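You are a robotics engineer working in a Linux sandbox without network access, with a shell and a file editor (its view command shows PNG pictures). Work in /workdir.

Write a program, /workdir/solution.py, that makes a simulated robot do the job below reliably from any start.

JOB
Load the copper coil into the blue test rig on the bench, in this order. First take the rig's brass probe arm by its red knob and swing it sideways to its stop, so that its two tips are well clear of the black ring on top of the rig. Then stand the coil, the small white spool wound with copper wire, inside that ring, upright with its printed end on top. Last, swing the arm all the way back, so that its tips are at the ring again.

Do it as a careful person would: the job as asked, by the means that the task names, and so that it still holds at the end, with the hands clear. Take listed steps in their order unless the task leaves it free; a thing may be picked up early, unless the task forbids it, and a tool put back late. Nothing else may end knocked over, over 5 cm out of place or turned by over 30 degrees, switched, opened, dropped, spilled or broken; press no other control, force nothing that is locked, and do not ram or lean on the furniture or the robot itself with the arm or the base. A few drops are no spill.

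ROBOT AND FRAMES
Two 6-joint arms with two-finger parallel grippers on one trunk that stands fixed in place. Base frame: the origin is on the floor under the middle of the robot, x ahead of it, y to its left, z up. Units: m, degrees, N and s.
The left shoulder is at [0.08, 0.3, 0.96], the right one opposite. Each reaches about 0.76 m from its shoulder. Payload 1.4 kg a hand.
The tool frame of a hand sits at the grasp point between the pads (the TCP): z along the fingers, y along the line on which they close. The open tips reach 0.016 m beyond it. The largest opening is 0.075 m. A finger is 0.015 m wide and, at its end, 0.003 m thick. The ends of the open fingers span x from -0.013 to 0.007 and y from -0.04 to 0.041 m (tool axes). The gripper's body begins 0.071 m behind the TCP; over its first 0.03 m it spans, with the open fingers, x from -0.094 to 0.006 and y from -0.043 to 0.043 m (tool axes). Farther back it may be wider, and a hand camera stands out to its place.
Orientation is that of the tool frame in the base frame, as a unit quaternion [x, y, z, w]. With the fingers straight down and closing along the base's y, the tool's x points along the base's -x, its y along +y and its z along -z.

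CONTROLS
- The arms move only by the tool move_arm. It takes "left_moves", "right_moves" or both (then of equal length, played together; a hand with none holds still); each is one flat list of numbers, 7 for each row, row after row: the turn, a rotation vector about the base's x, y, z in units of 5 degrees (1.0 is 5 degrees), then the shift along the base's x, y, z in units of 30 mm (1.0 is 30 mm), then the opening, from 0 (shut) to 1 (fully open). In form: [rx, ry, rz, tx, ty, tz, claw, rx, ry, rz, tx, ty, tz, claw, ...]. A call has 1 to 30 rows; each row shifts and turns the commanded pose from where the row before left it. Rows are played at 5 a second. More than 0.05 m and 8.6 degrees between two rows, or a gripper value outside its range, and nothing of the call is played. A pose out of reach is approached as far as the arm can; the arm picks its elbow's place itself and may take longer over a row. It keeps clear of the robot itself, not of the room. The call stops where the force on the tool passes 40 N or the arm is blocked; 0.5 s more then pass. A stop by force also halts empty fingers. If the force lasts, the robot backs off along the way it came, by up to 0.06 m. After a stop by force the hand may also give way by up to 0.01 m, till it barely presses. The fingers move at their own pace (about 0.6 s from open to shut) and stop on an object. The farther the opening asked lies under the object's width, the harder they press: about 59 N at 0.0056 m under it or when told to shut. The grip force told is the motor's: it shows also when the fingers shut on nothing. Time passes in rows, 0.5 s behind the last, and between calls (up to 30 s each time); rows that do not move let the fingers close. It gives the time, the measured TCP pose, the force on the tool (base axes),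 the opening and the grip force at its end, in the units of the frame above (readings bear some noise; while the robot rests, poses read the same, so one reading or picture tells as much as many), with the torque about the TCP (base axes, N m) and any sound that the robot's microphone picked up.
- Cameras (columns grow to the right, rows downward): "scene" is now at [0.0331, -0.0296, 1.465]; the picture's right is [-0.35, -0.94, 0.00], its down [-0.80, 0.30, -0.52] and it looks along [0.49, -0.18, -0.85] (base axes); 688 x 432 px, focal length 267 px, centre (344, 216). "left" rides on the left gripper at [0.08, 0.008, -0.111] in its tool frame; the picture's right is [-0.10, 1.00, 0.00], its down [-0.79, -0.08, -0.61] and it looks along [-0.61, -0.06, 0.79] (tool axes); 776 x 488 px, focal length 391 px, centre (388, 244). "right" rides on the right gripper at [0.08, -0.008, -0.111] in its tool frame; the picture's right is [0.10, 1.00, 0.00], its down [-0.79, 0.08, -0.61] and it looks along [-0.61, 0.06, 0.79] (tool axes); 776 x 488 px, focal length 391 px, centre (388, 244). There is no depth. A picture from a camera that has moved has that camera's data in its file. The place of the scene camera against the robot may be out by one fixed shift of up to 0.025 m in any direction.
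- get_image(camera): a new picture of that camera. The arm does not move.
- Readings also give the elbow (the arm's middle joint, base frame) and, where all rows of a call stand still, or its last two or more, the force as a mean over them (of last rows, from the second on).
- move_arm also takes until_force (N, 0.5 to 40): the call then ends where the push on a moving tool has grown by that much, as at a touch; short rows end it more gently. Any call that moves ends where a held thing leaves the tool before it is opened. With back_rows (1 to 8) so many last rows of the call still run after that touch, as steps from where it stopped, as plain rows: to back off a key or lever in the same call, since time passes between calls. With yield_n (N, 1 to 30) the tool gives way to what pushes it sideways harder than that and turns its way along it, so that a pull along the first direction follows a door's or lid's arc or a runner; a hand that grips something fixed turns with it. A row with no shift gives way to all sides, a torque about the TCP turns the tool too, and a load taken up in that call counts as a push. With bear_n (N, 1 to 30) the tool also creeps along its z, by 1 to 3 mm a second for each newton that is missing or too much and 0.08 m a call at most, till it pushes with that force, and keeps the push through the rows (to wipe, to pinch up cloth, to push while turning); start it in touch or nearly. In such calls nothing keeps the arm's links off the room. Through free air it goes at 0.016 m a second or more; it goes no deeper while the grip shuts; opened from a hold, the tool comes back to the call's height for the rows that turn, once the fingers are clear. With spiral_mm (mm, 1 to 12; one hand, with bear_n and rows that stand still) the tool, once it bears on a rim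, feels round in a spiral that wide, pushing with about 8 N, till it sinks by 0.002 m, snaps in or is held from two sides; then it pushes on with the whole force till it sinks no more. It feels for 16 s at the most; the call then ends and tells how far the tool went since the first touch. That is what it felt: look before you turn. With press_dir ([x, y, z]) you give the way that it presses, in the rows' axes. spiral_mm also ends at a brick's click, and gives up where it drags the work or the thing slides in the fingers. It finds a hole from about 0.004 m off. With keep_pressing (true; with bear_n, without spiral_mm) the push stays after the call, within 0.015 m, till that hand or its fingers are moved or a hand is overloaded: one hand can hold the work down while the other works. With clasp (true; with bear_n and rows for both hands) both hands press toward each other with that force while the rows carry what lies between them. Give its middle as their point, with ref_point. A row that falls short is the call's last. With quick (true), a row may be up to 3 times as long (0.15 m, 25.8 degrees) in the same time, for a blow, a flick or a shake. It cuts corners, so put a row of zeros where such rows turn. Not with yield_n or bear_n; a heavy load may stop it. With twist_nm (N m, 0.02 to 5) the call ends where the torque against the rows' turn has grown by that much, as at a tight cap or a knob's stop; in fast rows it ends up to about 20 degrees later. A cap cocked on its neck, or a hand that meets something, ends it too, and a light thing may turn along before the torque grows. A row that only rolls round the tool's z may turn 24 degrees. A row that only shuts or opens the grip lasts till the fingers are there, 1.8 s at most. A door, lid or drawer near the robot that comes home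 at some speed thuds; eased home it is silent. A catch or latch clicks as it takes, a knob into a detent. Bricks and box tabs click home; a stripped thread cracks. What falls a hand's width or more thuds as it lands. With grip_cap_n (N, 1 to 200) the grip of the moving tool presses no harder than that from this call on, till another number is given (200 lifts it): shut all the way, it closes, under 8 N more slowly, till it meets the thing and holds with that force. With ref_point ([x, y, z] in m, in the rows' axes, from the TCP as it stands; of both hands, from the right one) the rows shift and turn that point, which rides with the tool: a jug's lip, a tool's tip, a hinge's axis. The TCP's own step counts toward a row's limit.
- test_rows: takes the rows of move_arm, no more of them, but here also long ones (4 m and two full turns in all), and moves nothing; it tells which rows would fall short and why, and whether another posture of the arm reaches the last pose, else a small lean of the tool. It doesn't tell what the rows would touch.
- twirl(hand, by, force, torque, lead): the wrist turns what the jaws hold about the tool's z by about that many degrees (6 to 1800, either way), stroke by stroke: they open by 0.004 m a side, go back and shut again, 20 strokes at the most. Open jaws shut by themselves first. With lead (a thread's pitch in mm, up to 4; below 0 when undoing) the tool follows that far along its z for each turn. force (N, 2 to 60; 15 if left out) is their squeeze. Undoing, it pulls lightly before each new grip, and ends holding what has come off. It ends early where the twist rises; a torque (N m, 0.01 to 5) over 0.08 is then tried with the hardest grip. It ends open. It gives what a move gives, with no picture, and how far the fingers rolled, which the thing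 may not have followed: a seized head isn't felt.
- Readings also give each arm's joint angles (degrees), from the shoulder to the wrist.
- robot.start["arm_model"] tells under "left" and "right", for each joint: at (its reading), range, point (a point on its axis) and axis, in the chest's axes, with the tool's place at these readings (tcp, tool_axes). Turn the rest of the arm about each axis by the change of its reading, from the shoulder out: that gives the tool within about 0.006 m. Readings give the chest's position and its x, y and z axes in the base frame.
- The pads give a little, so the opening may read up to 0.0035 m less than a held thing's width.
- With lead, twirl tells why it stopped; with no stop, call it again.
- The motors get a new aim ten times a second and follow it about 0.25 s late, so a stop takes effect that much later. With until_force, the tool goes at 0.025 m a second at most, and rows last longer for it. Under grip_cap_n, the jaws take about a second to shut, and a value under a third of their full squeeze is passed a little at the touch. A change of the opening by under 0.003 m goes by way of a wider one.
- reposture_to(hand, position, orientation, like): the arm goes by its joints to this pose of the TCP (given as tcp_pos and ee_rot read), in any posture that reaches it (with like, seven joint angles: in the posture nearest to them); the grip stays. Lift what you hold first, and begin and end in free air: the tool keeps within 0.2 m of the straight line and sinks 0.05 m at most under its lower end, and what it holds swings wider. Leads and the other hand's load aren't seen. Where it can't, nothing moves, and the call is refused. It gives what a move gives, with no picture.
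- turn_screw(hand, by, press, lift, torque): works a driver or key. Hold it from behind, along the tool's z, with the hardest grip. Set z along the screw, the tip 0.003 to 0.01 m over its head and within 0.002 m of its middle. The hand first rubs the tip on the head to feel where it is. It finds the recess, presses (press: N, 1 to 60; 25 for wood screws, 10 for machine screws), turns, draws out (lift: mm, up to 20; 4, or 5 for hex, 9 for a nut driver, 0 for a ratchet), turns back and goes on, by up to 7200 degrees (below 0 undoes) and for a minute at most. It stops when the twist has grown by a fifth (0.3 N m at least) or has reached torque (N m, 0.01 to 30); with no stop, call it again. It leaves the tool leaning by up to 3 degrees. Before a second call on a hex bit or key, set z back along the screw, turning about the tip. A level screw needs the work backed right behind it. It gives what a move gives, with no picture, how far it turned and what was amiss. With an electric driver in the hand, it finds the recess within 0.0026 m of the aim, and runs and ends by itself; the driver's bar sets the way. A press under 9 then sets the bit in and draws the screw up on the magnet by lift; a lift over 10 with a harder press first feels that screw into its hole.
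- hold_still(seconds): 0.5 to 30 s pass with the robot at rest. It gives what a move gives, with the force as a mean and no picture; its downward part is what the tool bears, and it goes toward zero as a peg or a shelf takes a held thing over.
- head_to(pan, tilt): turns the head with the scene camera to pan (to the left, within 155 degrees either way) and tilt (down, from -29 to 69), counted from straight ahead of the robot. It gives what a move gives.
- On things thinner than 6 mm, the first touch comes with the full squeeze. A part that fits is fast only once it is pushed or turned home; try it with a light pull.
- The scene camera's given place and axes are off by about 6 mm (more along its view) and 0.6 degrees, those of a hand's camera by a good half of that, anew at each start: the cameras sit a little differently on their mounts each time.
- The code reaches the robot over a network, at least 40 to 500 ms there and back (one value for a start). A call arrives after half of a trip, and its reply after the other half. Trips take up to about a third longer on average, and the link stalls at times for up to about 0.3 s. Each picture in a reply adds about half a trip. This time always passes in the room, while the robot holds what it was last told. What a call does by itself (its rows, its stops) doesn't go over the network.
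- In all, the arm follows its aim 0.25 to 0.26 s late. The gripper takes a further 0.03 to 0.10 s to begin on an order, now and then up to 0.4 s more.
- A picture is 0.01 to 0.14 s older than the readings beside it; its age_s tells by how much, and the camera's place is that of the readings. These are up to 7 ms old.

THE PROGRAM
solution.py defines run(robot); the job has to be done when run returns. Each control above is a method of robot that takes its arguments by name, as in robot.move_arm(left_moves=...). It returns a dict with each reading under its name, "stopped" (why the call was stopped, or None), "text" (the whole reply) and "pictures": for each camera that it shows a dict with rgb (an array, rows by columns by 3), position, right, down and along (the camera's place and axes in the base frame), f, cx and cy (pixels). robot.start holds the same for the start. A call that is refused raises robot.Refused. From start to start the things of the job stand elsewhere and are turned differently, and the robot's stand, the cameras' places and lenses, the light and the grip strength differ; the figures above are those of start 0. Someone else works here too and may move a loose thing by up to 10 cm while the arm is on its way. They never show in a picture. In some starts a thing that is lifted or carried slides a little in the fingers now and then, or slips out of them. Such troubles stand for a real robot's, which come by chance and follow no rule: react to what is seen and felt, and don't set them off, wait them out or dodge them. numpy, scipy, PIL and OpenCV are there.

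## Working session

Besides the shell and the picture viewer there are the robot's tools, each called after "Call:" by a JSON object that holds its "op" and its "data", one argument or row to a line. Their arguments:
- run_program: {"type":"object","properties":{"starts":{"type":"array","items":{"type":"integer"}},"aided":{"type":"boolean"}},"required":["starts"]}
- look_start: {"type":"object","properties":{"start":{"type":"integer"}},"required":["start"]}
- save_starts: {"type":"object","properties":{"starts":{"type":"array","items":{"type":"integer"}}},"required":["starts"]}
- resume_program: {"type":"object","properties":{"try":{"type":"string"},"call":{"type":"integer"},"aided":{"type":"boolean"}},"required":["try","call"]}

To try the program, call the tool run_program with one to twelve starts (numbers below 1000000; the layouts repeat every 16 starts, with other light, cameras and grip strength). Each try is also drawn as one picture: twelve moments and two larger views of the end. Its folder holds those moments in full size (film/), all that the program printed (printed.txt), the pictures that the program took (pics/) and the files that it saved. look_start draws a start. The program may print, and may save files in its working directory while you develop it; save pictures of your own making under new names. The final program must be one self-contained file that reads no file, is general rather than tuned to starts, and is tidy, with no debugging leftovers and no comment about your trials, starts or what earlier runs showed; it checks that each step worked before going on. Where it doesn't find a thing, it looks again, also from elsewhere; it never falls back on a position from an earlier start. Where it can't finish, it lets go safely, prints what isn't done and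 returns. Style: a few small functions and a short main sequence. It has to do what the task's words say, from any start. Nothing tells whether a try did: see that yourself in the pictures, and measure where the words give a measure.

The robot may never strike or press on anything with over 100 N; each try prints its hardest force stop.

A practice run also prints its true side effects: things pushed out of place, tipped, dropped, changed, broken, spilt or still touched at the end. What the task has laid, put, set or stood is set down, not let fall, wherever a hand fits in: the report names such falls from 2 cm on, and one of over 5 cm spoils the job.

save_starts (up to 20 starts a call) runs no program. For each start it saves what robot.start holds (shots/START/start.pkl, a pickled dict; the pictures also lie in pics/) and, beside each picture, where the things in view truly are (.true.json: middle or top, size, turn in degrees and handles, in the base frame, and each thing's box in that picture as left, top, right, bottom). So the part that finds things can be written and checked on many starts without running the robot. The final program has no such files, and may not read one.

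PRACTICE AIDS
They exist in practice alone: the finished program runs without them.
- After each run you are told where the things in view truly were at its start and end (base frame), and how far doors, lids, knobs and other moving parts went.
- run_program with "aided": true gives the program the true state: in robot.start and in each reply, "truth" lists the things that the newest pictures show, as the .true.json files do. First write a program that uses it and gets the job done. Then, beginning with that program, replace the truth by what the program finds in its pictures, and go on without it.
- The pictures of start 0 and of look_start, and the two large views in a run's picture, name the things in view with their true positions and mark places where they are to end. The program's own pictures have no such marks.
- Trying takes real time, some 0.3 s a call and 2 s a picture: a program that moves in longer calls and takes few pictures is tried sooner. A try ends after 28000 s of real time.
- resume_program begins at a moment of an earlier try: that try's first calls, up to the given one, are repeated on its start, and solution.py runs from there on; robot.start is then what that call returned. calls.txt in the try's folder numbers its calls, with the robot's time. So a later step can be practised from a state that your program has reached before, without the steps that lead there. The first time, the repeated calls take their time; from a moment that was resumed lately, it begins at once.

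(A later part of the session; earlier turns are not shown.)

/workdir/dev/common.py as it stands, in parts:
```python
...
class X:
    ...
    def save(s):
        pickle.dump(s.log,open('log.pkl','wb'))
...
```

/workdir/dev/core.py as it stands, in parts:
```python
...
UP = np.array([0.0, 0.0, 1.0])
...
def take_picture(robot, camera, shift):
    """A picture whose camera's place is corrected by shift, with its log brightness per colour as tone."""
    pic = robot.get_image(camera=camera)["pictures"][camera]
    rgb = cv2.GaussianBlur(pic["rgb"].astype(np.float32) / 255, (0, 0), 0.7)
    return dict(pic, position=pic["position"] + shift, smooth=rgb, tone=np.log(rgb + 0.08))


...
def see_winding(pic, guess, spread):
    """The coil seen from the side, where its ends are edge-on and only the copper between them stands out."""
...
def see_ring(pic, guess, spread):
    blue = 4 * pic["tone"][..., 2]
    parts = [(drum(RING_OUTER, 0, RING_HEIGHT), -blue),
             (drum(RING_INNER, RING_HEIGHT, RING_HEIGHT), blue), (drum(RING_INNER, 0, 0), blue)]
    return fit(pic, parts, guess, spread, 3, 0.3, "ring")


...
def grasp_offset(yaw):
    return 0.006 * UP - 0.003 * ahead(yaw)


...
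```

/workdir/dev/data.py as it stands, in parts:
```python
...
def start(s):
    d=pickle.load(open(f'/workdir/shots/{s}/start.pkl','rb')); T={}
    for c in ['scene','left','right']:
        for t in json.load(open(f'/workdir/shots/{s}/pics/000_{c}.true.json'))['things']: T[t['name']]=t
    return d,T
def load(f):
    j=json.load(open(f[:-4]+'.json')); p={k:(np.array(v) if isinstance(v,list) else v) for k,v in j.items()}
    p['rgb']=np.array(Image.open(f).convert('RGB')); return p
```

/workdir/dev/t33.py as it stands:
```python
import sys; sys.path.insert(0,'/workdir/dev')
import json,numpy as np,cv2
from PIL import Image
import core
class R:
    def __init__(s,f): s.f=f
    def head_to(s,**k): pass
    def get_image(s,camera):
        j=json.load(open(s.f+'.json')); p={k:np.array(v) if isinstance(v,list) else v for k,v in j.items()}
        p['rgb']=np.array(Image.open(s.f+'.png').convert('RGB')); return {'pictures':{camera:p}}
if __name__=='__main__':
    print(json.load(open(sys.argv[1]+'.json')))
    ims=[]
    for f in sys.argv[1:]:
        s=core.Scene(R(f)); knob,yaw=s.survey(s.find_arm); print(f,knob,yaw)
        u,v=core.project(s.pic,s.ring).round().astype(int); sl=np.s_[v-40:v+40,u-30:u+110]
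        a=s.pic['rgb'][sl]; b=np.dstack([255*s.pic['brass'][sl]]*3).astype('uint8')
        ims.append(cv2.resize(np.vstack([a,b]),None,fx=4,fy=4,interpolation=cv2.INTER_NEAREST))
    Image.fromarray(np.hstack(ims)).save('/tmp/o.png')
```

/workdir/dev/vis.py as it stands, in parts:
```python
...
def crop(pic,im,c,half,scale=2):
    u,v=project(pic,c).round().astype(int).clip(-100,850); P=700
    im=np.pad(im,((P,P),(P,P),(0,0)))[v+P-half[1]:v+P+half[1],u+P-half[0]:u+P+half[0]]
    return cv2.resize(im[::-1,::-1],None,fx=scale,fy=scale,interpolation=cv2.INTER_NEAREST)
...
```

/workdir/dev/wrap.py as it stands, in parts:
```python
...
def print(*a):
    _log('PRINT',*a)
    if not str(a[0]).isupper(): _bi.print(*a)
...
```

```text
truly, at the start (base frame, m): driver test rig contact arm middle [0.577, -0.2, 0.969], turned to 60.0 degrees (shut 0.0, open 60.0); inductor coil middle [0.36, -0.136, 0.874], turned -141.0 degrees; driver test rig cradle top [0.6, -0.05, 0.935], turned -90.0 degrees; capacitor middle [0.38, 0.305, 0.872], turned -90.0 degrees; capacitor middle [0.38, 0.21, 0.874], turned -90.0 degrees; coil winder crank middle [0.39, -0.565, 0.956], turned to 0.0 degrees (shut 0.0, open 360.0); power resistor middle [0.38, 0.4, 0.867], turned -90.0 degrees; coil winder reset button middle [0.421, -0.485, 0.89], slid to -0.0 (shut 0.0, open 0.004); coil winder chuck middle [0.485, -0.54, 0.995], turned to 0.0 degrees (shut 0.0, open 360.0); woofer middle [0.44, -0.31, 0.895], turned -90.0 degrees; component meter range dial middle [0.56, 0.33, 0.9], turned to 0.0 degrees (shut 0.0, open 120.0); component meter power switch middle [0.558, 0.272, 0.895], turned to -25.0 degrees (shut -25.0, open 25.0); sleeved lead middle [0.38, 0.559, 0.865], turned -90.0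 degrees; sleeved lead middle [0.42, 0.559, 0.865], turned -90.0 degrees; driver test rig power switch middle [0.468, -0.16, 0.888], turned to -25.0 degrees (shut -25.0, open 25.0); coil winder supply spool middle [0.65, -0.54, 0.943], turned to 0.0 degrees (shut 0.0, open 360.0)
truly, at the end (base frame, m): driver test rig contact arm middle [0.577, -0.2, 0.969], turned to 60.0 degrees (shut 0.0, open 60.0); inductor coil middle [0.602, -0.05, 0.949], turned -114.0 degrees; driver test rig cradle top [0.6, -0.05, 0.935], turned -90.0 degrees; capacitor middle [0.38, 0.305, 0.872], turned -90.0 degrees; woofer middle [0.465, -0.33, 0.895], turned -121.0 degrees; power resistor middle [0.38, 0.4, 0.867], turned -90.0 degrees; coil winder chuck middle [0.485, -0.54, 0.995], turned to 0.0 degrees (shut 0.0, open 360.0); coil winder crank middle [0.39, -0.565, 0.956], turned to 0.0 degrees (shut 0.0, open 360.0); coil winder reset button middle [0.421, -0.485, 0.89], slid to -0.0 (shut 0.0, open 0.004); capacitor middle [0.38, 0.21, 0.874], turned -90.0 degrees; component meter range dial middle [0.56, 0.33, 0.9], turned to 0.0 degrees (shut 0.0, open 120.0); sleeved lead middle [0.38, 0.559, 0.865], turned -90.0 degrees; component meter power switch middle [0.558, 0.272, 0.895], turned to -25.0 degrees (shut -25.0, open 25.0); sleeved lead middle [0.42, 0.559, 0.865], turned -90.0 degrees; driver test rig power switch middle [0.468, -0.16, 0.888], turned to -25.0 degrees (shut -25.0, open 25.0); driver test rig sweep button middle [0.471, -0.12, 0.893], slid to -0.0 (shut 0.0, open 0.004)
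truly, parts that move: driver test rig contact arm turns from 0 (shut) to 60 (open) degrees: 60 at the start, -0 to 60 on the way, 60 at the end; coil winder crank turns from 0 (shut) to 360 (open) degrees: 0 at the start, 0 to 0 on the way, 0 at the end; coil winder reset button slides from 0 (shut) to 4 (open) mm: -0 at the start, -0 to -0 on the way, -0 at the end; coil winder chuck turns from 0 (shut) to 360 (open) degrees: 0 at the start, 0 to 0 on the way, 0 at the end; component meter range dial turns from 0 (shut) to 120 (open) degrees: 0 at the start, 0 to 0 on the way, 0 at the end; component meter power switch turns from -25 (shut) to 25 (open) degrees: -25 at the start, -25 to -25 on the way, -25 at the end; driver test rig power switch turns from -25 (shut) to 25 (open) degrees: -25 at the start, -25 to -25 on the way, -25 at the end; coil winder supply spool turns from 0 (shut) to 360 (open) degrees: 0 at the start, 0 to 0 on the way, 0 at the end
Trying again: the hand camera does not see the coil.
Trying again: the right hand does not get to its place.
Trying again: the right hand does not get to its place.
Trying again: the right hand does not get to its place.
Trying again: the right hand does not get to its place.
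Trying again: the right hand does not get to its place.

start 2010: the program ran to its end; ended at 131 s after 87 calls; force stops 0; side effects: none; picture: runs/020_start2010/film.png
truly, at the start (base frame, m): driver test rig contact arm middle [0.577, -0.05, 0.969], turned to 60.0 degrees (shut 0.0, open 60.0); inductor coil middle [0.37, 0.14, 0.874], turned 165.0 degrees; driver test rig cradle top [0.6, 0.1, 0.935], turned -90.0 degrees; capacitor middle [0.38, 0.36, 0.874], turned -90.0 degrees; coil winder crank middle [0.39, -0.415, 0.956], turned to 0.0 degrees (shut 0.0, open 360.0); capacitor middle [0.38, 0.455, 0.872], turned -90.0 degrees; woofer middle [0.44, -0.16, 0.895], turned -90.0 degrees; power resistor middle [0.38, 0.55, 0.867], turned -90.0 degrees; driver test rig sweep button middle [0.471, 0.03, 0.893], slid to -0.0 (shut 0.0, open 0.004); hand tool drawer middle [0.504, 0.08, 0.73], slid to 0.0 (shut 0.0, open 0.38); driver test rig power switch middle [0.468, -0.01, 0.888], turned to -25.0 degrees (shut -25.0, open 25.0); coil winder supply spool middle [0.65, -0.39, 0.943], turned to 0.0 degrees (shut 0.0, open 360.0); crossover drawer middle [0.504, -0.56, 0.73], slid to 0.0 (shut 0.0, open 0.38); woofer middle [0.64, -0.16, 0.895], turned -90.0 degrees; empty bobbin middle [0.66, -0.53, 0.874], turned 0.0 degrees
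truly, at the end (base frame, m): driver test rig contact arm middle [0.577, -0.05, 0.969], turned to 60.0 degrees (shut 0.0, open 60.0); inductor coil middle [0.601, 0.098, 0.949], turned 152.0 degrees; driver test rig cradle top [0.6, 0.1, 0.935], turned -90.0 degrees; coil winder crank middle [0.39, -0.415, 0.956], turned to 0.0 degrees (shut 0.0, open 360.0); coil winder chuck middle [0.485, -0.39, 0.995], turned to 0.0 degrees (shut 0.0, open 360.0); coil winder reset button middle [0.421, -0.335, 0.89], slid to -0.0 (shut 0.0, open 0.004); capacitor middle [0.38, 0.36, 0.874], turned -90.0 degrees; capacitor middle [0.38, 0.455, 0.872], turned -90.0 degrees; woofer middle [0.44, -0.16, 0.895], turned -90.0 degrees; power resistor middle [0.38, 0.55, 0.867], turned -90.0 degrees; component meter power switch middle [0.558, 0.422, 0.895], turned to -25.0 degrees (shut -25.0, open 25.0); component meter range dial middle [0.56, 0.48, 0.9], turned to 0.0 degrees (shut 0.0, open 120.0); coil winder supply spool middle [0.65, -0.39, 0.943], turned to 0.0 degrees (shut 0.0, open 360.0); empty bobbin middle [0.58, -0.53, 0.874], turned 0.0 degrees; driver test rig sweep button middle [0.471, 0.03, 0.893], slid to -0.0 (shut 0.0, open 0.004); woofer middle [0.64, -0.16, 0.895], turned -90.0 degrees
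truly, parts that move: driver test rig contact arm turns from 0 (shut) to 60 (open) degrees: 60 at the start, -0 to 60 on the way, 60 at the end; coil winder crank turns from 0 (shut) to 360 (open) degrees: 0 at the start, 0 to 0 on the way, 0 at the end; driver test rig sweep button slides from 0 (shut) to 4 (open) mm: -0 at the start, -0 to -0 on the way, -0 at the end; hand tool drawer slides from 0 (shut) to 380 (open) mm: 0 at the start, 0 to 0 on the way, 0 at the end; driver test rig power switch turns from -25 (shut) to 25 (open) degrees: -25 at the start, -25 to -25 on the way, -25 at the end; coil winder supply spool turns from 0 (shut) to 360 (open) degrees: 0 at the start, 0 to 0 on the way, 0 at the end; crossover drawer slides from 0 (shut) to 380 (open) mm: 0 at the start, 0 to 0 on the way, 0 at the end; component meter power switch turns from -25 (shut) to 25 (open) degrees: -25 at the start, -25 to -25 on the way, -25 at the end

start 2011: the program ran to its end; ended at 186 s after 98 calls; force stops 0; side effects: none; picture: runs/020_start2011/film.png
truly, at the start (base frame, m): driver test rig contact arm middle [0.527, -0.15, 0.969], turned to 60.0 degrees (shut 0.0, open 60.0); inductor coil middle [0.341, -0.109, 0.874], turned 8.0 degrees; driver test rig cradle top [0.55, 0.0, 0.935], turned -90.0 degrees; coil winder crank middle [0.34, -0.515, 0.956], turned to 0.0 degrees (shut 0.0, open 360.0); capacitor middle [0.33, 0.26, 0.874], turned -90.0 degrees; capacitor middle [0.33, 0.355, 0.872], turned -90.0 degrees; coil winder reset button middle [0.371, -0.435, 0.89], slid to -0.0 (shut 0.0, open 0.004); coil winder chuck middle [0.435, -0.49, 0.995], turned to 0.0 degrees (shut 0.0, open 360.0); power resistor middle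 [0.33, 0.45, 0.867], turned -90.0 degrees; component meter power switch middle [0.508, 0.322, 0.895], turned to -25.0 degrees (shut -25.0, open 25.0); component meter range dial middle [0.51, 0.38, 0.9], turned to 0.0 degrees (shut 0.0, open 120.0); woofer middle [0.39, -0.26, 0.895], turned -90.0 degrees; sleeved lead middle [0.33, 0.609, 0.865], turned -90.0 degrees; sleeved lead middle [0.37, 0.609, 0.865], turned -90.0 degrees; coil winder supply spool middle [0.6, -0.49, 0.943], turned to 0.0 degrees (shut 0.0, open 360.0); driver test rig sweep button middle [0.421, -0.07, 0.893], slid to -0.0 (shut 0.0, open 0.004)
truly, at the end (base frame, m): driver test rig contact arm middle [0.527, -0.15, 0.969], turned to 60.0 degrees (shut 0.0, open 60.0); inductor coil middle [0.552, -0.003, 0.949], turned 14.0 degrees; driver test rig cradle top [0.55, 0.0, 0.935], turned -90.0 degrees; coil winder chuck middle [0.435, -0.49, 0.995], turned to 0.0 degrees (shut 0.0, open 360.0); coil winder crank middle [0.34, -0.515, 0.956], turned to 0.0 degrees (shut 0.0, open 360.0); capacitor middle [0.33, 0.355, 0.872], turned -90.0 degrees; coil winder reset button middle [0.371, -0.435, 0.89], slid to -0.0 (shut 0.0, open 0.004); woofer middle [0.39, -0.26, 0.895], turned -90.0 degrees; capacitor middle [0.33, 0.26, 0.874], turned -90.0 degrees; power resistor middle [0.33, 0.45, 0.867], turned -90.0 degrees; component meter range dial middle [0.51, 0.38, 0.9], turned to 0.0 degrees (shut 0.0, open 120.0); component meter power switch middle [0.508, 0.322, 0.895], turned to -25.0 degrees (shut -25.0, open 25.0); coil winder supply spool middle [0.6, -0.49, 0.943], turned to 0.0 degrees (shut 0.0, open 360.0); sleeved lead middle [0.33, 0.609, 0.865], turned -90.0 degrees; sleeved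 lead middle [0.37, 0.609, 0.865], turned -90.0 degrees; driver test rig power switch middle [0.418, -0.11, 0.888], turned to -25.0 degrees (shut -25.0, open 25.0)
truly, parts that move: driver test rig contact arm turns from 0 (shut) to 60 (open) degrees: 60 at the start, -0 to 60 on the way, 60 at the end; coil winder crank turns from 0 (shut) to 360 (open) degrees: 0 at the start, 0 to 0 on the way, 0 at the end; coil winder reset button slides from 0 (shut) to 4 (open) mm: -0 at the start, -0 to -0 on the way, -0 at the end; coil winder chuck turns from 0 (shut) to 360 (open) degrees: 0 at the start, 0 to 0 on the way, 0 at the end; component meter power switch turns from -25 (shut) to 25 (open) degrees: -25 at the start, -25 to -25 on the way, -25 at the end; component meter range dial turns from 0 (shut) to 120 (open) degrees: 0 at the start, 0 to 0 on the way, 0 at the end; coil winder supply spool turns from 0 (shut) to 360 (open) degrees: 0 at the start, 0 to 0 on the way, 0 at the end; driver test rig sweep button slides from 0 (shut) to 4 (open) mm: -0 at the start, -0 to -0 on the way, -0 at the end
Trying again: the hand camera does not see the coil.
```

```bash
cd /workdir; cp solution.py dev/final_v1.py; cat dev/core.py dev/wrap.py > solution.py
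```

```text
(no output)
```

Call:
{"op": "run_program", "data": {
  "starts": [2009,2003],
  "aided": true
}}

```text
start 2009: the program ran to its end; ended at 122 s after 77 calls; force stops 0; side effects: none; picture: runs/021_start2009/film.png
truly, at the start (base frame, m): driver test rig contact arm middle [0.577, -0.2, 0.969], turned to 60.0 degrees (shut 0.0, open 60.0); inductor coil middle [0.36, -0.136, 0.874], turned -141.0 degrees; driver test rig cradle top [0.6, -0.05, 0.935], turned -90.0 degrees; capacitor middle [0.38, 0.305, 0.872], turned -90.0 degrees; capacitor middle [0.38, 0.21, 0.874], turned -90.0 degrees; coil winder crank middle [0.39, -0.565, 0.956], turned to 0.0 degrees (shut 0.0, open 360.0); power resistor middle [0.38, 0.4, 0.867], turned -90.0 degrees; coil winder reset button middle [0.421, -0.485, 0.89], slid to -0.0 (shut 0.0, open 0.004); coil winder chuck middle [0.485, -0.54, 0.995], turned to 0.0 degrees (shut 0.0, open 360.0); woofer middle [0.44, -0.31, 0.895], turned -90.0 degrees; component meter range dial middle [0.56, 0.33, 0.9], turned to 0.0 degrees (shut 0.0, open 120.0); component meter power switch middle [0.558, 0.272, 0.895], turned to -25.0 degrees (shut -25.0, open 25.0); sleeved lead middle [0.38, 0.559, 0.865], turned -90.0 degrees; sleeved lead middle [0.42, 0.559, 0.865], turned -90.0 degrees; driver test rig power switch middle [0.468, -0.16, 0.888], turned to -25.0 degrees (shut -25.0, open 25.0); coil winder supply spool middle [0.65, -0.54, 0.943], turned to 0.0 degrees (shut 0.0, open 360.0)
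truly, at the end (base frame, m): driver test rig contact arm middle [0.577, -0.2, 0.969], turned to 60.0 degrees (shut 0.0, open 60.0); inductor coil middle [0.599, -0.051, 0.949], turned -177.0 degrees; driver test rig cradle top [0.6, -0.05, 0.935], turned -90.0 degrees; woofer middle [0.44, -0.31, 0.895], turned -90.0 degrees; capacitor middle [0.38, 0.305, 0.872], turned -90.0 degrees; power resistor middle [0.38, 0.4, 0.867], turned -90.0 degrees; coil winder chuck middle [0.485, -0.54, 0.995], turned to 0.0 degrees (shut 0.0, open 360.0); coil winder crank middle [0.39, -0.565, 0.956], turned to 0.0 degrees (shut 0.0, open 360.0); coil winder reset button middle [0.421, -0.485, 0.89], slid to -0.0 (shut 0.0, open 0.004); capacitor middle [0.38, 0.21, 0.874], turned -90.0 degrees; component meter range dial middle [0.56, 0.33, 0.9], turned to 0.0 degrees (shut 0.0, open 120.0); sleeved lead middle [0.38, 0.559, 0.865], turned -90.0 degrees; component meter power switch middle [0.558, 0.272, 0.895], turned to -25.0 degrees (shut -25.0, open 25.0); sleeved lead middle [0.42, 0.559, 0.865], turned -90.0 degrees; driver test rig power switch middle [0.468, -0.16, 0.888], turned to -25.0 degrees (shut -25.0, open 25.0); driver test rig sweep button middle [0.471, -0.12, 0.893], slid to -0.0 (shut 0.0, open 0.004)
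truly, parts that move: driver test rig contact arm turns from 0 (shut) to 60 (open) degrees: 60 at the start, -0 to 60 on the way, 60 at the end; coil winder crank turns from 0 (shut) to 360 (open) degrees: 0 at the start, 0 to 0 on the way, 0 at the end; coil winder reset button slides from 0 (shut) to 4 (open) mm: -0 at the start, -0 to -0 on the way, -0 at the end; coil winder chuck turns from 0 (shut) to 360 (open) degrees: 0 at the start, 0 to 0 on the way, 0 at the end; component meter range dial turns from 0 (shut) to 120 (open) degrees: 0 at the start, 0 to 0 on the way, 0 at the end; component meter power switch turns from -25 (shut) to 25 (open) degrees: -25 at the start, -25 to -25 on the way, -25 at the end; driver test rig power switch turns from -25 (shut) to 25 (open) degrees: -25 at the start, -25 to -25 on the way, -25 at the end; coil winder supply spool turns from 0 (shut) to 360 (open) degrees: 0 at the start, 0 to 0 on the way, 0 at the end

start 2003: the program ran to its end; ended at 159 s after 83 calls; force stops 0; side effects: none; picture: runs/021_start2003/film.png
truly, at the start (base frame, m): driver test rig contact arm middle [0.577, -0.15, 0.969], turned to 60.0 degrees (shut 0.0, open 60.0); inductor coil middle [0.394, -0.046, 0.874], turned -31.0 degrees; driver test rig cradle top [0.6, 0.0, 0.935], turned -90.0 degrees; capacitor middle [0.38, 0.26, 0.874], turned -90.0 degrees; capacitor middle [0.38, 0.355, 0.872], turned -90.0 degrees; power resistor middle [0.38, 0.45, 0.867], turned -90.0 degrees; woofer middle [0.44, -0.26, 0.895], turned -90.0 degrees; coil winder crank middle [0.39, -0.515, 0.956], turned to 0.0 degrees (shut 0.0, open 360.0); coil winder chuck middle [0.485, -0.49, 0.995], turned to 0.0 degrees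 (shut 0.0, open 360.0); component meter power switch middle [0.558, 0.322, 0.895], turned to -25.0 degrees (shut -25.0, open 25.0); component meter range dial middle [0.56, 0.38, 0.9], turned to 0.0 degrees (shut 0.0, open 120.0); driver test rig power switch middle [0.468, -0.11, 0.888], turned to -25.0 degrees (shut -25.0, open 25.0); driver test rig sweep button middle [0.471, -0.07, 0.893], slid to -0.0 (shut 0.0, open 0.004); woofer middle [0.64, -0.26, 0.895], turned -90.0 degrees; coil winder supply spool middle [0.65, -0.49, 0.943], turned to 0.0 degrees (shut 0.0, open 360.0); crossover drawer middle [0.504, -0.66, 0.73], slid to 0.0 (shut 0.0, open 0.38)
truly, at the end (base frame, m): driver test rig contact arm middle [0.577, -0.15, 0.969], turned to 60.0 degrees (shut 0.0, open 60.0); inductor coil middle [0.6, 0.0, 0.949], turned -44.0 degrees; driver test rig cradle top [0.6, 0.0, 0.935], turned -90.0 degrees; coil winder crank middle [0.39, -0.515, 0.956], turned to 0.0 degrees (shut 0.0, open 360.0); coil winder chuck middle [0.485, -0.49, 0.995], turned to 0.0 degrees (shut 0.0, open 360.0); capacitor middle [0.38, 0.355, 0.872], turned -90.0 degrees; coil winder reset button middle [0.421, -0.435, 0.89], slid to -0.0 (shut 0.0, open 0.004); woofer middle [0.44, -0.26, 0.895], turned -90.0 degrees; capacitor middle [0.38, 0.26, 0.874], turned -90.0 degrees; power resistor middle [0.38, 0.45, 0.867], turned -90.0 degrees; component meter range dial middle [0.56, 0.38, 0.9], turned to 0.0 degrees (shut 0.0, open 120.0); component meter power switch middle [0.558, 0.322, 0.895], turned to -25.0 degrees (shut -25.0, open 25.0); sleeved lead middle [0.38, 0.609, 0.865], turned -90.0 degrees; sleeved lead middle [0.42, 0.609, 0.865], turned -90.0 degrees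; driver test rig power switch middle [0.468, -0.11, 0.888], turned to -25.0 degrees (shut -25.0, open 25.0); coil winder supply spool middle [0.65, -0.49, 0.943], turned to 0.0 degrees (shut 0.0, open 360.0)
truly, parts that move: driver test rig contact arm turns from 0 (shut) to 60 (open) degrees: 60 at the start, -0 to 60 on the way, 60 at the end; coil winder crank turns from 0 (shut) to 360 (open) degrees: 0 at the start, 0 to 0 on the way, 0 at the end; coil winder chuck turns from 0 (shut) to 360 (open) degrees: 0 at the start, 0 to 0 on the way, 0 at the end; component meter power switch turns from -25 (shut) to 25 (open) degrees: -25 at the start, -25 to -25 on the way, -25 at the end; component meter range dial turns from 0 (shut) to 120 (open) degrees: 0 at the start, 0 to 0 on the way, 0 at the end; driver test rig power switch turns from -25 (shut) to 25 (open) degrees: -25 at the start, -25 to -25 on the way, -25 at the end; driver test rig sweep button slides from 0 (shut) to 4 (open) mm: -0 at the start, -0 to -0 on the way, -0 at the end; coil winder supply spool turns from 0 (shut) to 360 (open) degrees: 0 at the start, 0 to 0 on the way, 0 at the end
```

View /workdir/runs/020_start2009/film.png

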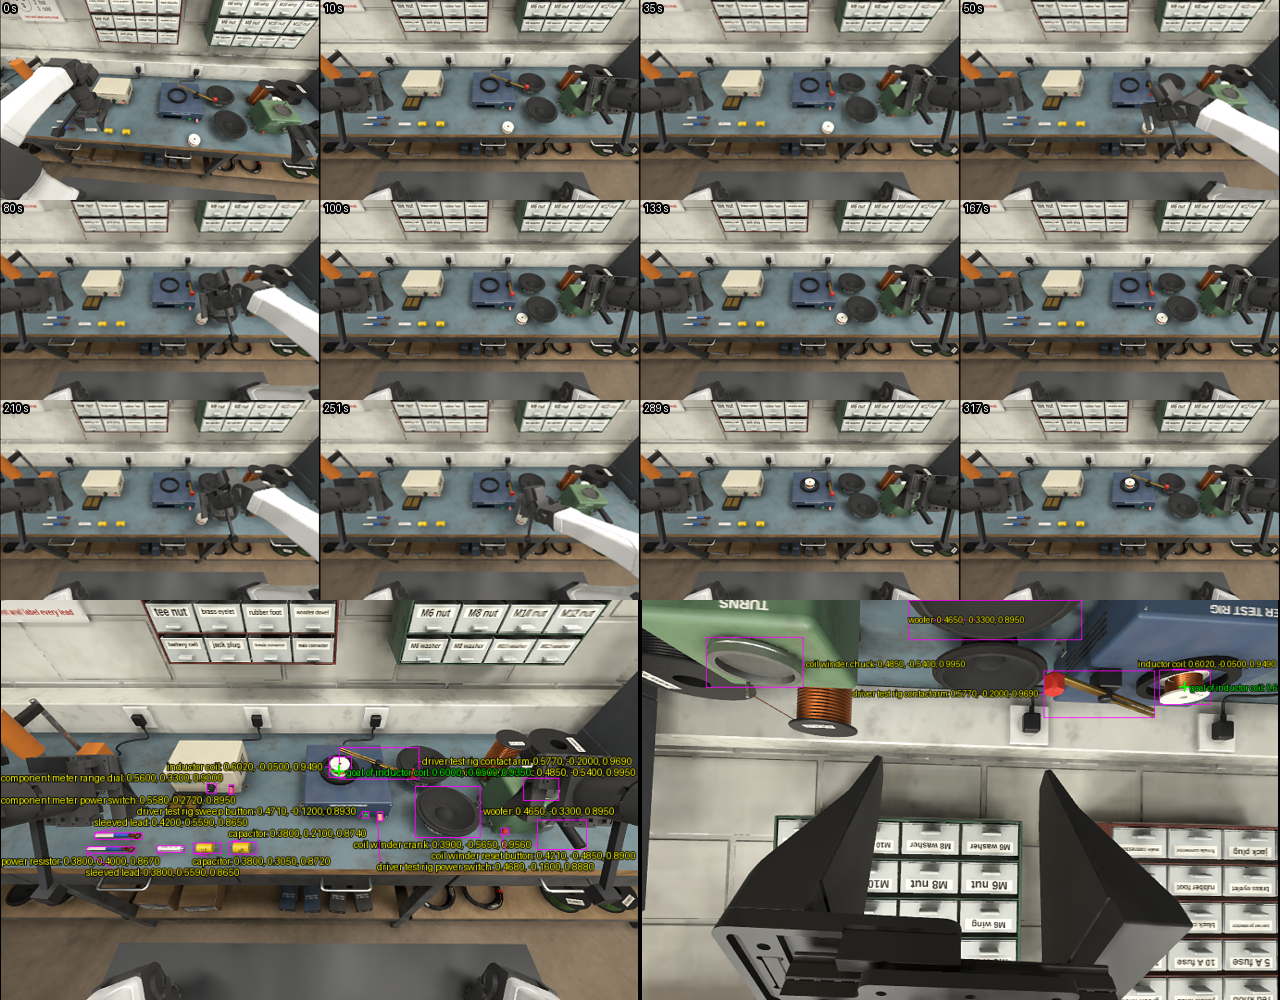

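```bash
cd /workdir; ls runs/020_start2009; sed -n 40,66p runs/020_start2009/calls.txt | cut -c1-230; ls runs/020_start2009/pics | grep png | tr '\n' ' '
```

```text
calls.txt
film
film.png
pics
printed.txt
solution.py
40 71.4 s move_arm
41 71.5 s get_image
42 80.2 s move_arm
43 80.4 s get_image
44 91.7 s move_arm
45 92.7 s move_arm
46 93.8 s move_arm
47 95.5 s move_arm
48 96.7 s move_arm
49 98.7 s move_arm
50 99.8 s head_to
51 100.0 s get_image
52 102.5 s move_arm
53 102.6 s get_image
54 113.3 s move_arm
55 113.4 s get_image
56 125.8 s move_arm
57 126.8 s move_arm
58 127.8 s move_arm
59 129.0 s move_arm
60 130.2 s move_arm
61 132.2 s move_arm
62 133.3 s head_to
63 133.4 s get_image
64 136.0 s move_arm
65 136.1 s get_image
66 146.7 s move_arm
000_left.png 000_right.png 000_scene.png 003_left.png 007_right.png 009_scene.png 011_scene.png 013_right.png 015_right.png 019_right.png 031_scene.png 033_scene.png 035_right.png 038_right.png 041_right.png 047_scene.png 049_right.png 052_right.png 062_scene.png 064_right.png 067_right.png 077_scene.png 079_right.png 082_right.png 091_scene.png 093_right.png 096_right.png 105_scene.png 107_right.png 110_right.png 121_scene.png 123_right.png 125_right.png 128_right.png 131_right.png 134_right.png 145_right.png 147_right.png 151_right.png 160_scene.png 162_scene.png 164_right.png 166_right.png 171_right.png 181_scene.png 
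```

```bash
cd /workdir; cat > dev/t34.py <<'E'
import sys; sys.path.insert(0,'/workdir/dev')
import json,glob,numpy as np
from PIL import Image, ImageDraw
from scipy.spatial.transform import Rotation
d=sys.argv[1]; ims=[]
for f in sorted(glob.glob(d+'/pics/*.json')):
    n=f.split('/')[-1][:-5]; j=json.load(open(f))
    if 'scene' in n: print(n); continue
    a=np.array(j['along']); r=np.array(j['right']); 
    print(n,np.round(np.array(j['position'])*1000).astype(int),'yaw %.0f'%np.degrees(np.arctan2(a[1],a[0])),'elev %.0f'%np.degrees(np.arcsin(a[2])))
W=Image.new('RGB',(4*388,244*((len(sys.argv)-2+3)//4)))
for i,n in enumerate(sys.argv[2:]):
    im=Image.open(glob.glob(f'{d}/pics/{n}_*.png')[0]).convert('RGB')
    if im.size[0]>700: im=im.rotate(180).resize((388,244),Image.LANCZOS)
    else: im=im.crop((290,150,484,272)).resize((388,244),Image.LANCZOS)
    ImageDraw.Draw(im).text((3,3),n,fill=(255,255,0)); W.paste(im,(i%4*388,i//4*244))
W.save('/tmp/o.png')
E
python dev/t34.py runs/020_start2009 033 041 047 052 062 077 091 105 121 125 128 134 | sed -n 13,42p
```

```text
035_right [ 173 -184 1074] yaw 20 elev -27
038_right [ 201 -185 1044] yaw 19 elev -26
041_right [ 285 -249  951] yaw 55 elev -7
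047_scene
049_right [ 220 -239 1073] yaw 11 elev -27
052_right [ 246 -246 1043] yaw 11 elev -27
062_scene
064_right [ 221 -239 1075] yaw 12 elev -27
067_right [ 246 -246 1042] yaw 11 elev -27
077_scene
079_right [ 221 -243 1074] yaw 12 elev -27
082_right [ 247 -243 1042] yaw 11 elev -27
091_scene
093_right [ 221 -243 1074] yaw 12 elev -27
096_right [ 246 -242 1044] yaw 11 elev -27
105_scene
107_right [ 220 -242 1074] yaw 12 elev -27
110_right [ 246 -246 1042] yaw 11 elev -27
121_scene
123_right [ 223 -240 1072] yaw 12 elev -27
125_right [ 246 -245 1043] yaw 11 elev -27
128_right [ 279 -197  952] yaw -8 elev -6
131_right [ 278 -198  936] yaw -8 elev -6
134_right [ 278 -198  922] yaw -9 elev -6
145_right [ 414  -99 1014] yaw 19 elev -6
147_right [ 477  -92 1004] yaw 19 elev -6
151_right [477 -96 993] yaw 19 elev -6
160_scene
162_scene
164_right [ 317 -165 1064] yaw 4 elev -7
```

View /tmp/o.png

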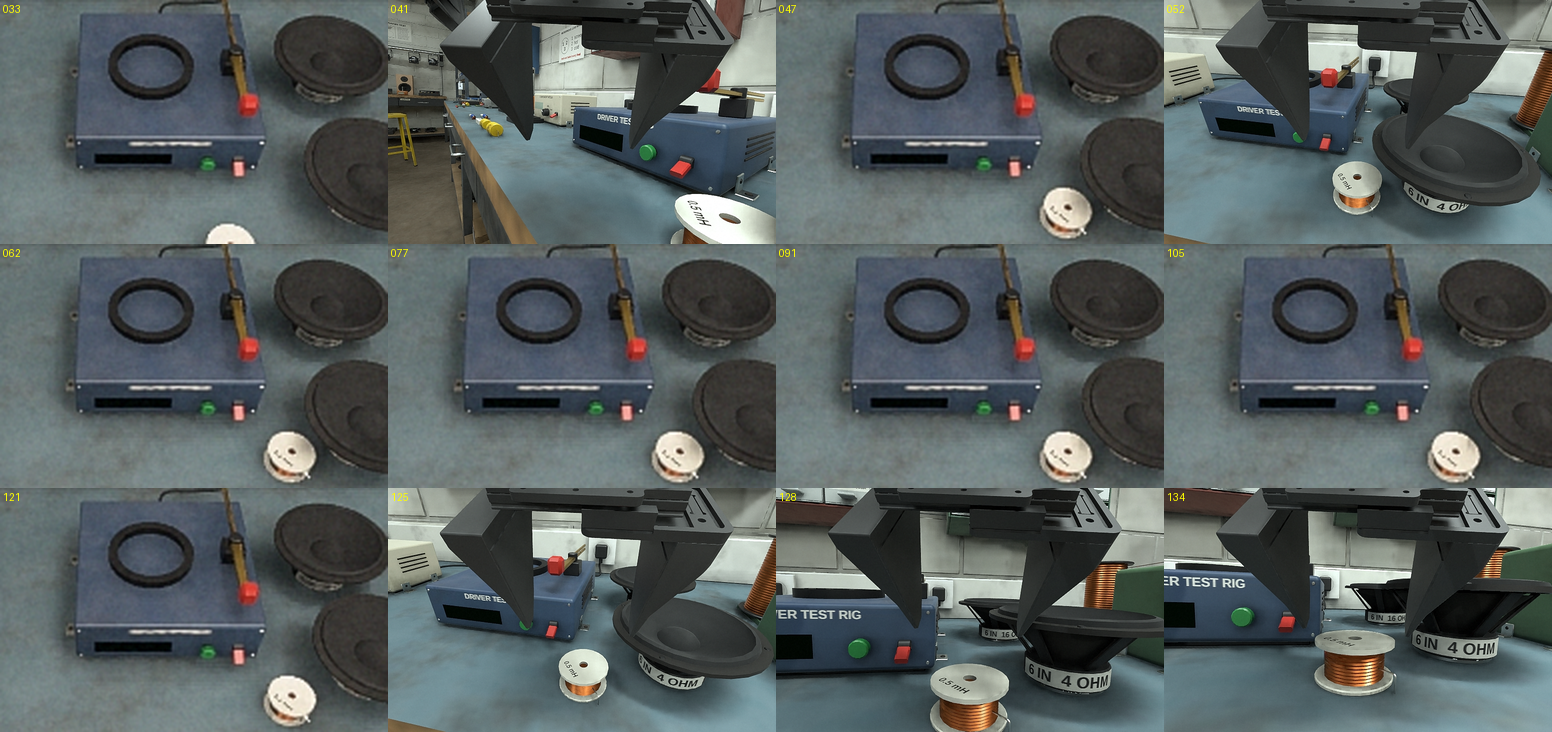

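```bash
cd /workdir; python dev/t34.py runs/020_start2003 $(ls runs/020_start2003/pics | grep png | sed -n '11,22p' | cut -c1-3) | sed -n 11,30p; sed -n 30,72p runs/020_start2003/calls.txt | awk '{printf "%s:%s%s ", $1,$2,substr($4,1,1)}'
```

```text
031_scene
033_scene
035_left [ 223   41 1076] yaw -27 elev -27
038_left [ 244   16 1041] yaw -26 elev -28
042_left [282   8 956] yaw -29 elev -4
044_left [273  10 944] yaw -30 elev -4
048_left [271   6 932] yaw -29 elev -4
057_left [ 423  108 1012] yaw -32 elev -3
080_scene
082_left [ 224   40 1077] yaw -27 elev -27
085_left [ 245   11 1043] yaw -27 elev -28
089_left [266 -29 954] yaw -15 elev -4
091_left [256 -30 943] yaw -15 elev -4
095_left [258 -30 931] yaw -15 elev -3
103_left [ 424  108 1011] yaw -33 elev -3
105_left [ 488   72 1013] yaw -33 elev -4
110_left [ 483   63 1000] yaw -32 elev -4
118_scene
120_scene
122_right [ 324 -114 1064] yaw 4 elev -7
30:54.4g 31:63.8m 32:64.2g 33:74.5m 34:75.6m 35:76.2g 36:78.5m 37:78.9g 38:81.3m 39:82.4m 40:82.9g 41:85.0m 42:87.1m 43:89.3m 44:90.6m 45:93.4m 46:95.3m 47:95.7g 48:99.9m 49:101.1m 50:102.3m 51:103.5m 52:104.9m 53:106.6m 54:107.8m 55:109.7m 56:110.8m 57:113.5m 58:114.7m 59:116.9m 60:118.0m 61:119.6m 62:121.5m 63:125.6m 64:127.1h 65:127.5g 66:131.8m 67:132.2g 68:142.9m 69:143.3g 70:155.8m 71:156.9m 72:157.4g 
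```

View /tmp/o.png

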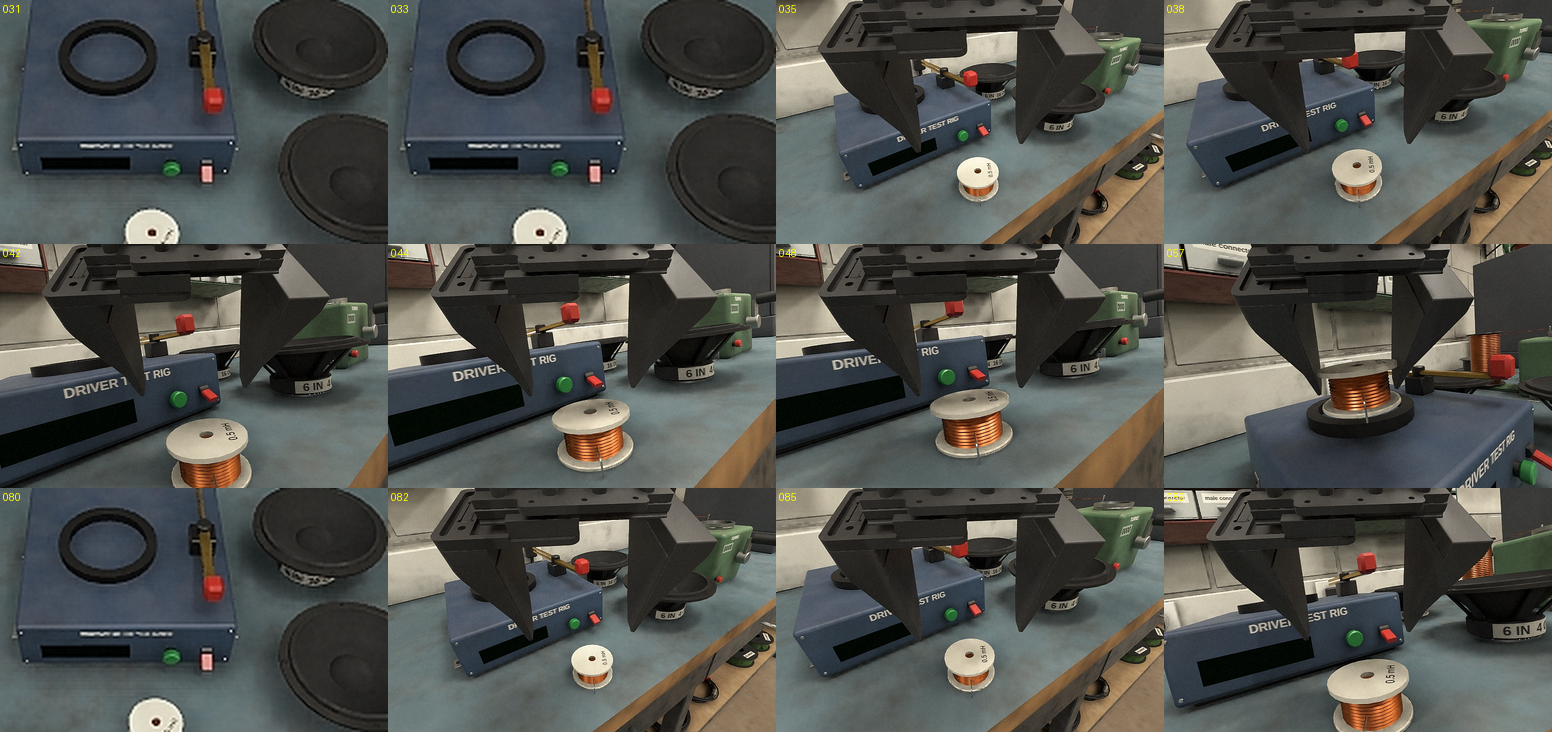

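```bash
cd /workdir; cat > solution.py <<'E'
def run(robot):
    print(robot.start["text"][:900]); print(list(robot.start))
E
```

```text
(no output)
```

Call:
{"op": "resume_program", "data": {
  "try": "runs/020_start2003",
  "call": 49
}}

```text
start 2003: the program ran to its end; ended at 101 s after 0 calls; force stops 0; side effects: test coil is still touched; picture: runs/022_start2003/film.png
truly, at the start (base frame, m): driver test rig contact arm middle [0.577, -0.15, 0.969], turned to 60.0 degrees (shut 0.0, open 60.0); inductor coil middle [0.394, -0.046, 0.874], turned -31.0 degrees; driver test rig cradle top [0.6, 0.0, 0.935], turned -90.0 degrees; capacitor middle [0.38, 0.26, 0.874], turned -90.0 degrees; capacitor middle [0.38, 0.355, 0.872], turned -90.0 degrees; power resistor middle [0.38, 0.45, 0.867], turned -90.0 degrees; woofer middle [0.44, -0.26, 0.895], turned -90.0 degrees; coil winder crank middle [0.39, -0.515, 0.956], turned to 0.0 degrees (shut 0.0, open 360.0); coil winder chuck middle [0.485, -0.49, 0.995], turned to 0.0 degrees (shut 0.0, open 360.0); component meter power switch middle [0.558, 0.322, 0.895], turned to -25.0 degrees (shut -25.0, open 25.0); component meter range dial middle [0.56, 0.38, 0.9], turned to 0.0 degrees (shut 0.0, open 120.0); driver test rig power switch middle [0.468, -0.11, 0.888], turned to -25.0 degrees (shut -25.0, open 25.0); driver test rig sweep button middle [0.471, -0.07, 0.893], slid to -0.0 (shut 0.0, open 0.004); woofer middle [0.64, -0.26, 0.895], turned -90.0 degrees; coil winder supply spool middle [0.65, -0.49, 0.943], turned to 0.0 degrees (shut 0.0, open 360.0); crossover drawer middle [0.504, -0.66, 0.73], slid to 0.0 (shut 0.0, open 0.38)
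truly, at the end (base frame, m): driver test rig contact arm middle [0.554, -0.11, 0.969], turned to 0.0 degrees (shut 0.0, open 60.0); inductor coil middle [0.603, 0.008, 0.964], turned -34.0 degrees; driver test rig cradle top [0.6, 0.0, 0.935], turned -90.0 degrees; driver test rig sweep button middle [0.471, -0.07, 0.893], slid to -0.0 (shut 0.0, open 0.004); driver test rig power switch middle [0.468, -0.11, 0.888], turned to -25.0 degrees (shut -25.0, open 25.0); coil winder crank middle [0.39, -0.515, 0.956], turned to 0.0 degrees (shut 0.0, open 360.0); driver test rig cord middle [0.802, -0.074, 0.869]; coil winder chuck middle [0.485, -0.49, 0.995], turned to 0.0 degrees (shut 0.0, open 360.0); coil winder reset button middle [0.421, -0.435, 0.89], slid to -0.0 (shut 0.0, open 0.004); woofer middle [0.44, -0.26, 0.895], turned -90.0 degrees; hand tool drawer middle [0.504, -0.02, 0.73], slid to 0.0 (shut 0.0, open 0.38); woofer middle [0.64, -0.26, 0.895], turned -90.0 degrees; driver test rig plug middle [0.857, -0.14, 0.935], turned -90.0 degrees; capacitor middle [0.38, 0.26, 0.874], turned -90.0 degrees; male connector drawer middle [0.893, 0.076, 1.168], slid to 0.0 (shut 0.0, open 0.125); component meter plug middle [0.857, 0.28, 0.935], turned -90.0 degrees
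truly, parts that move: driver test rig contact arm turns from 0 (shut) to 60 (open) degrees: 60 at the start, -0 to 60 on the way, 0 at the end; coil winder crank turns from 0 (shut) to 360 (open) degrees: 0 at the start, 0 to 0 on the way, 0 at the end; coil winder chuck turns from 0 (shut) to 360 (open) degrees: 0 at the start, 0 to 0 on the way, 0 at the end; component meter power switch turns from -25 (shut) to 25 (open) degrees: -25 at the start, -25 to -25 on the way, -25 at the end; component meter range dial turns from 0 (shut) to 120 (open) degrees: 0 at the start, 0 to 0 on the way, 0 at the end; driver test rig power switch turns from -25 (shut) to 25 (open) degrees: -25 at the start, -25 to -25 on the way, -25 at the end; driver test rig sweep button slides from 0 (shut) to 4 (open) mm: -0 at the start, -0 to -0 on the way, -0 at the end; coil winder supply spool turns from 0 (shut) to 360 (open) degrees: 0 at the start, 0 to 0 on the way, 0 at the end
time: 101.1
left_tcp_pos: [0.6036, -0.0026, 0.988]
left_ee_rot: [0.23, 0.887, -0.1, 0.388]
left_ft_force: [14.7, -6.3, 2.6]
left_ft_torque: [-0.01, 0.07, -0.07]
left_grip_width: 0.0555
left_grip_force: 35.3
left_joint angles: [29.1, 53.7, 0.0, 34.6, 44.5, 90.2, 0.0]
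left_elbow: [0.263, 0.1869, 1.1162]
right_tcp_pos: [0.3289, -0.359, 1.1258]
right_ee_rot: [0.004, 0.905, 0.004, 0.426]
right_ft_force: [0.3, 0.5, 0.4]
right_ft_torque: [-0.03, -0.01, -0.02]
right_grip_width: 0.075
right_grip_force: 0.0
right_joint angles: [-19.6, -26.8, 0.0, 102.4, 55.7, 74.8, -12.2]
right_elbow: [-0.0331, -0.267, 1.1958]
left joints allow a turn about the tool's z of: [120.0, -120.0]
chest position: [-0.0002, 0.0, 0.96]
chest axes: [[1.0, 0.0, 0.0], [0.0, 1.0, 0.0], [0.0, 0.0, 1.0]]
head pan, tilt: [0.0, 52.1]
['stopped', 'text', 'time', 'left_tcp_pos', 'left_ee_rot', 'left_ft_force', 'left_ft_torque', 'left_grip_width', 'left_grip_force', 'left_joint angles', 'left_elbow', 'right_tcp_pos', 'right_ee_rot', 'right_ft_force', 'right_ft_torque', 'right_grip_width', 'right_grip_force', 'right_joint angles', 'right_elbow', "left joints allow a turn about the tool's z of", 'chest position', 'chest axes', 'head pan, tilt', 'pictures', 'arm_model']
```

```bash
cd /workdir; cat > dev/t35.py <<'E'
import sys; sys.path.insert(0,'/workdir/dev')
import json,numpy as np,cv2,core
from core import *
from t33 import R
d='/workdir/runs/020_start2003/pics/'
# camera in tool frame from the start picture
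for n in ('057_left','103_left','105_left','110_left'):
    pic=take_picture(R(d+n),'left',0)
    j0=json.load(open(d+n+'.json')); M=np.array([j0['right'],j0['down'],j0['along']]).T
    T=np.array([[-0.10,1.00,0.00],[-0.79,-0.08,-0.61],[-0.61,-0.06,0.79]]).T
    Rt=M@np.linalg.inv(T); tcp=pic['position']-Rt@[0.08,0.008,-0.111]
    coil,t=see_winding(pic,tcp-grasp_offset(-29),0.006)
    ring,tilt=see_ring(pic,np.array([.6,0,.935]),0.012)
    print(n,'tcp',tcp.round(3),'coil',coil.round(3),t.as_rotvec(degrees=True).round(),'ring',ring.round(3),tilt.as_rotvec(degrees=True).round(),'goal tcp',(tcp+ring+tilt.apply(.042*UP)-coil).round(3))
E
python dev/t35.py
```

```text
057_left tcp [0.539 0.035 1.001] coil [0.542 0.033 0.992] [-7. -3.  0.] ring [ 0.607 -0.007  0.948] [-3. -1.  0.] goal tcp [ 0.603 -0.003  1.   ]
103_left tcp [0.539 0.035 1.   ] coil [0.544 0.032 0.992] [-4. -3.  0.] ring [ 0.606 -0.005  0.947] [-2. -1.  0.] goal tcp [ 0.601 -0.     0.997]
105_left tcp [ 0.603 -0.001  0.999] coil [ 0.607 -0.004  0.992] [-4. -3.  0.] ring [ 0.604 -0.014  0.946] [-3. -2.  0.] goal tcp [ 0.598 -0.009  0.995]
110_left tcp [ 0.599 -0.009  0.986] coil [ 0.603 -0.012  0.978] [-5. -5.  0.] ring [ 0.602 -0.013  0.947] [-3. -2.  0.] goal tcp [ 0.596 -0.008  0.996]
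```

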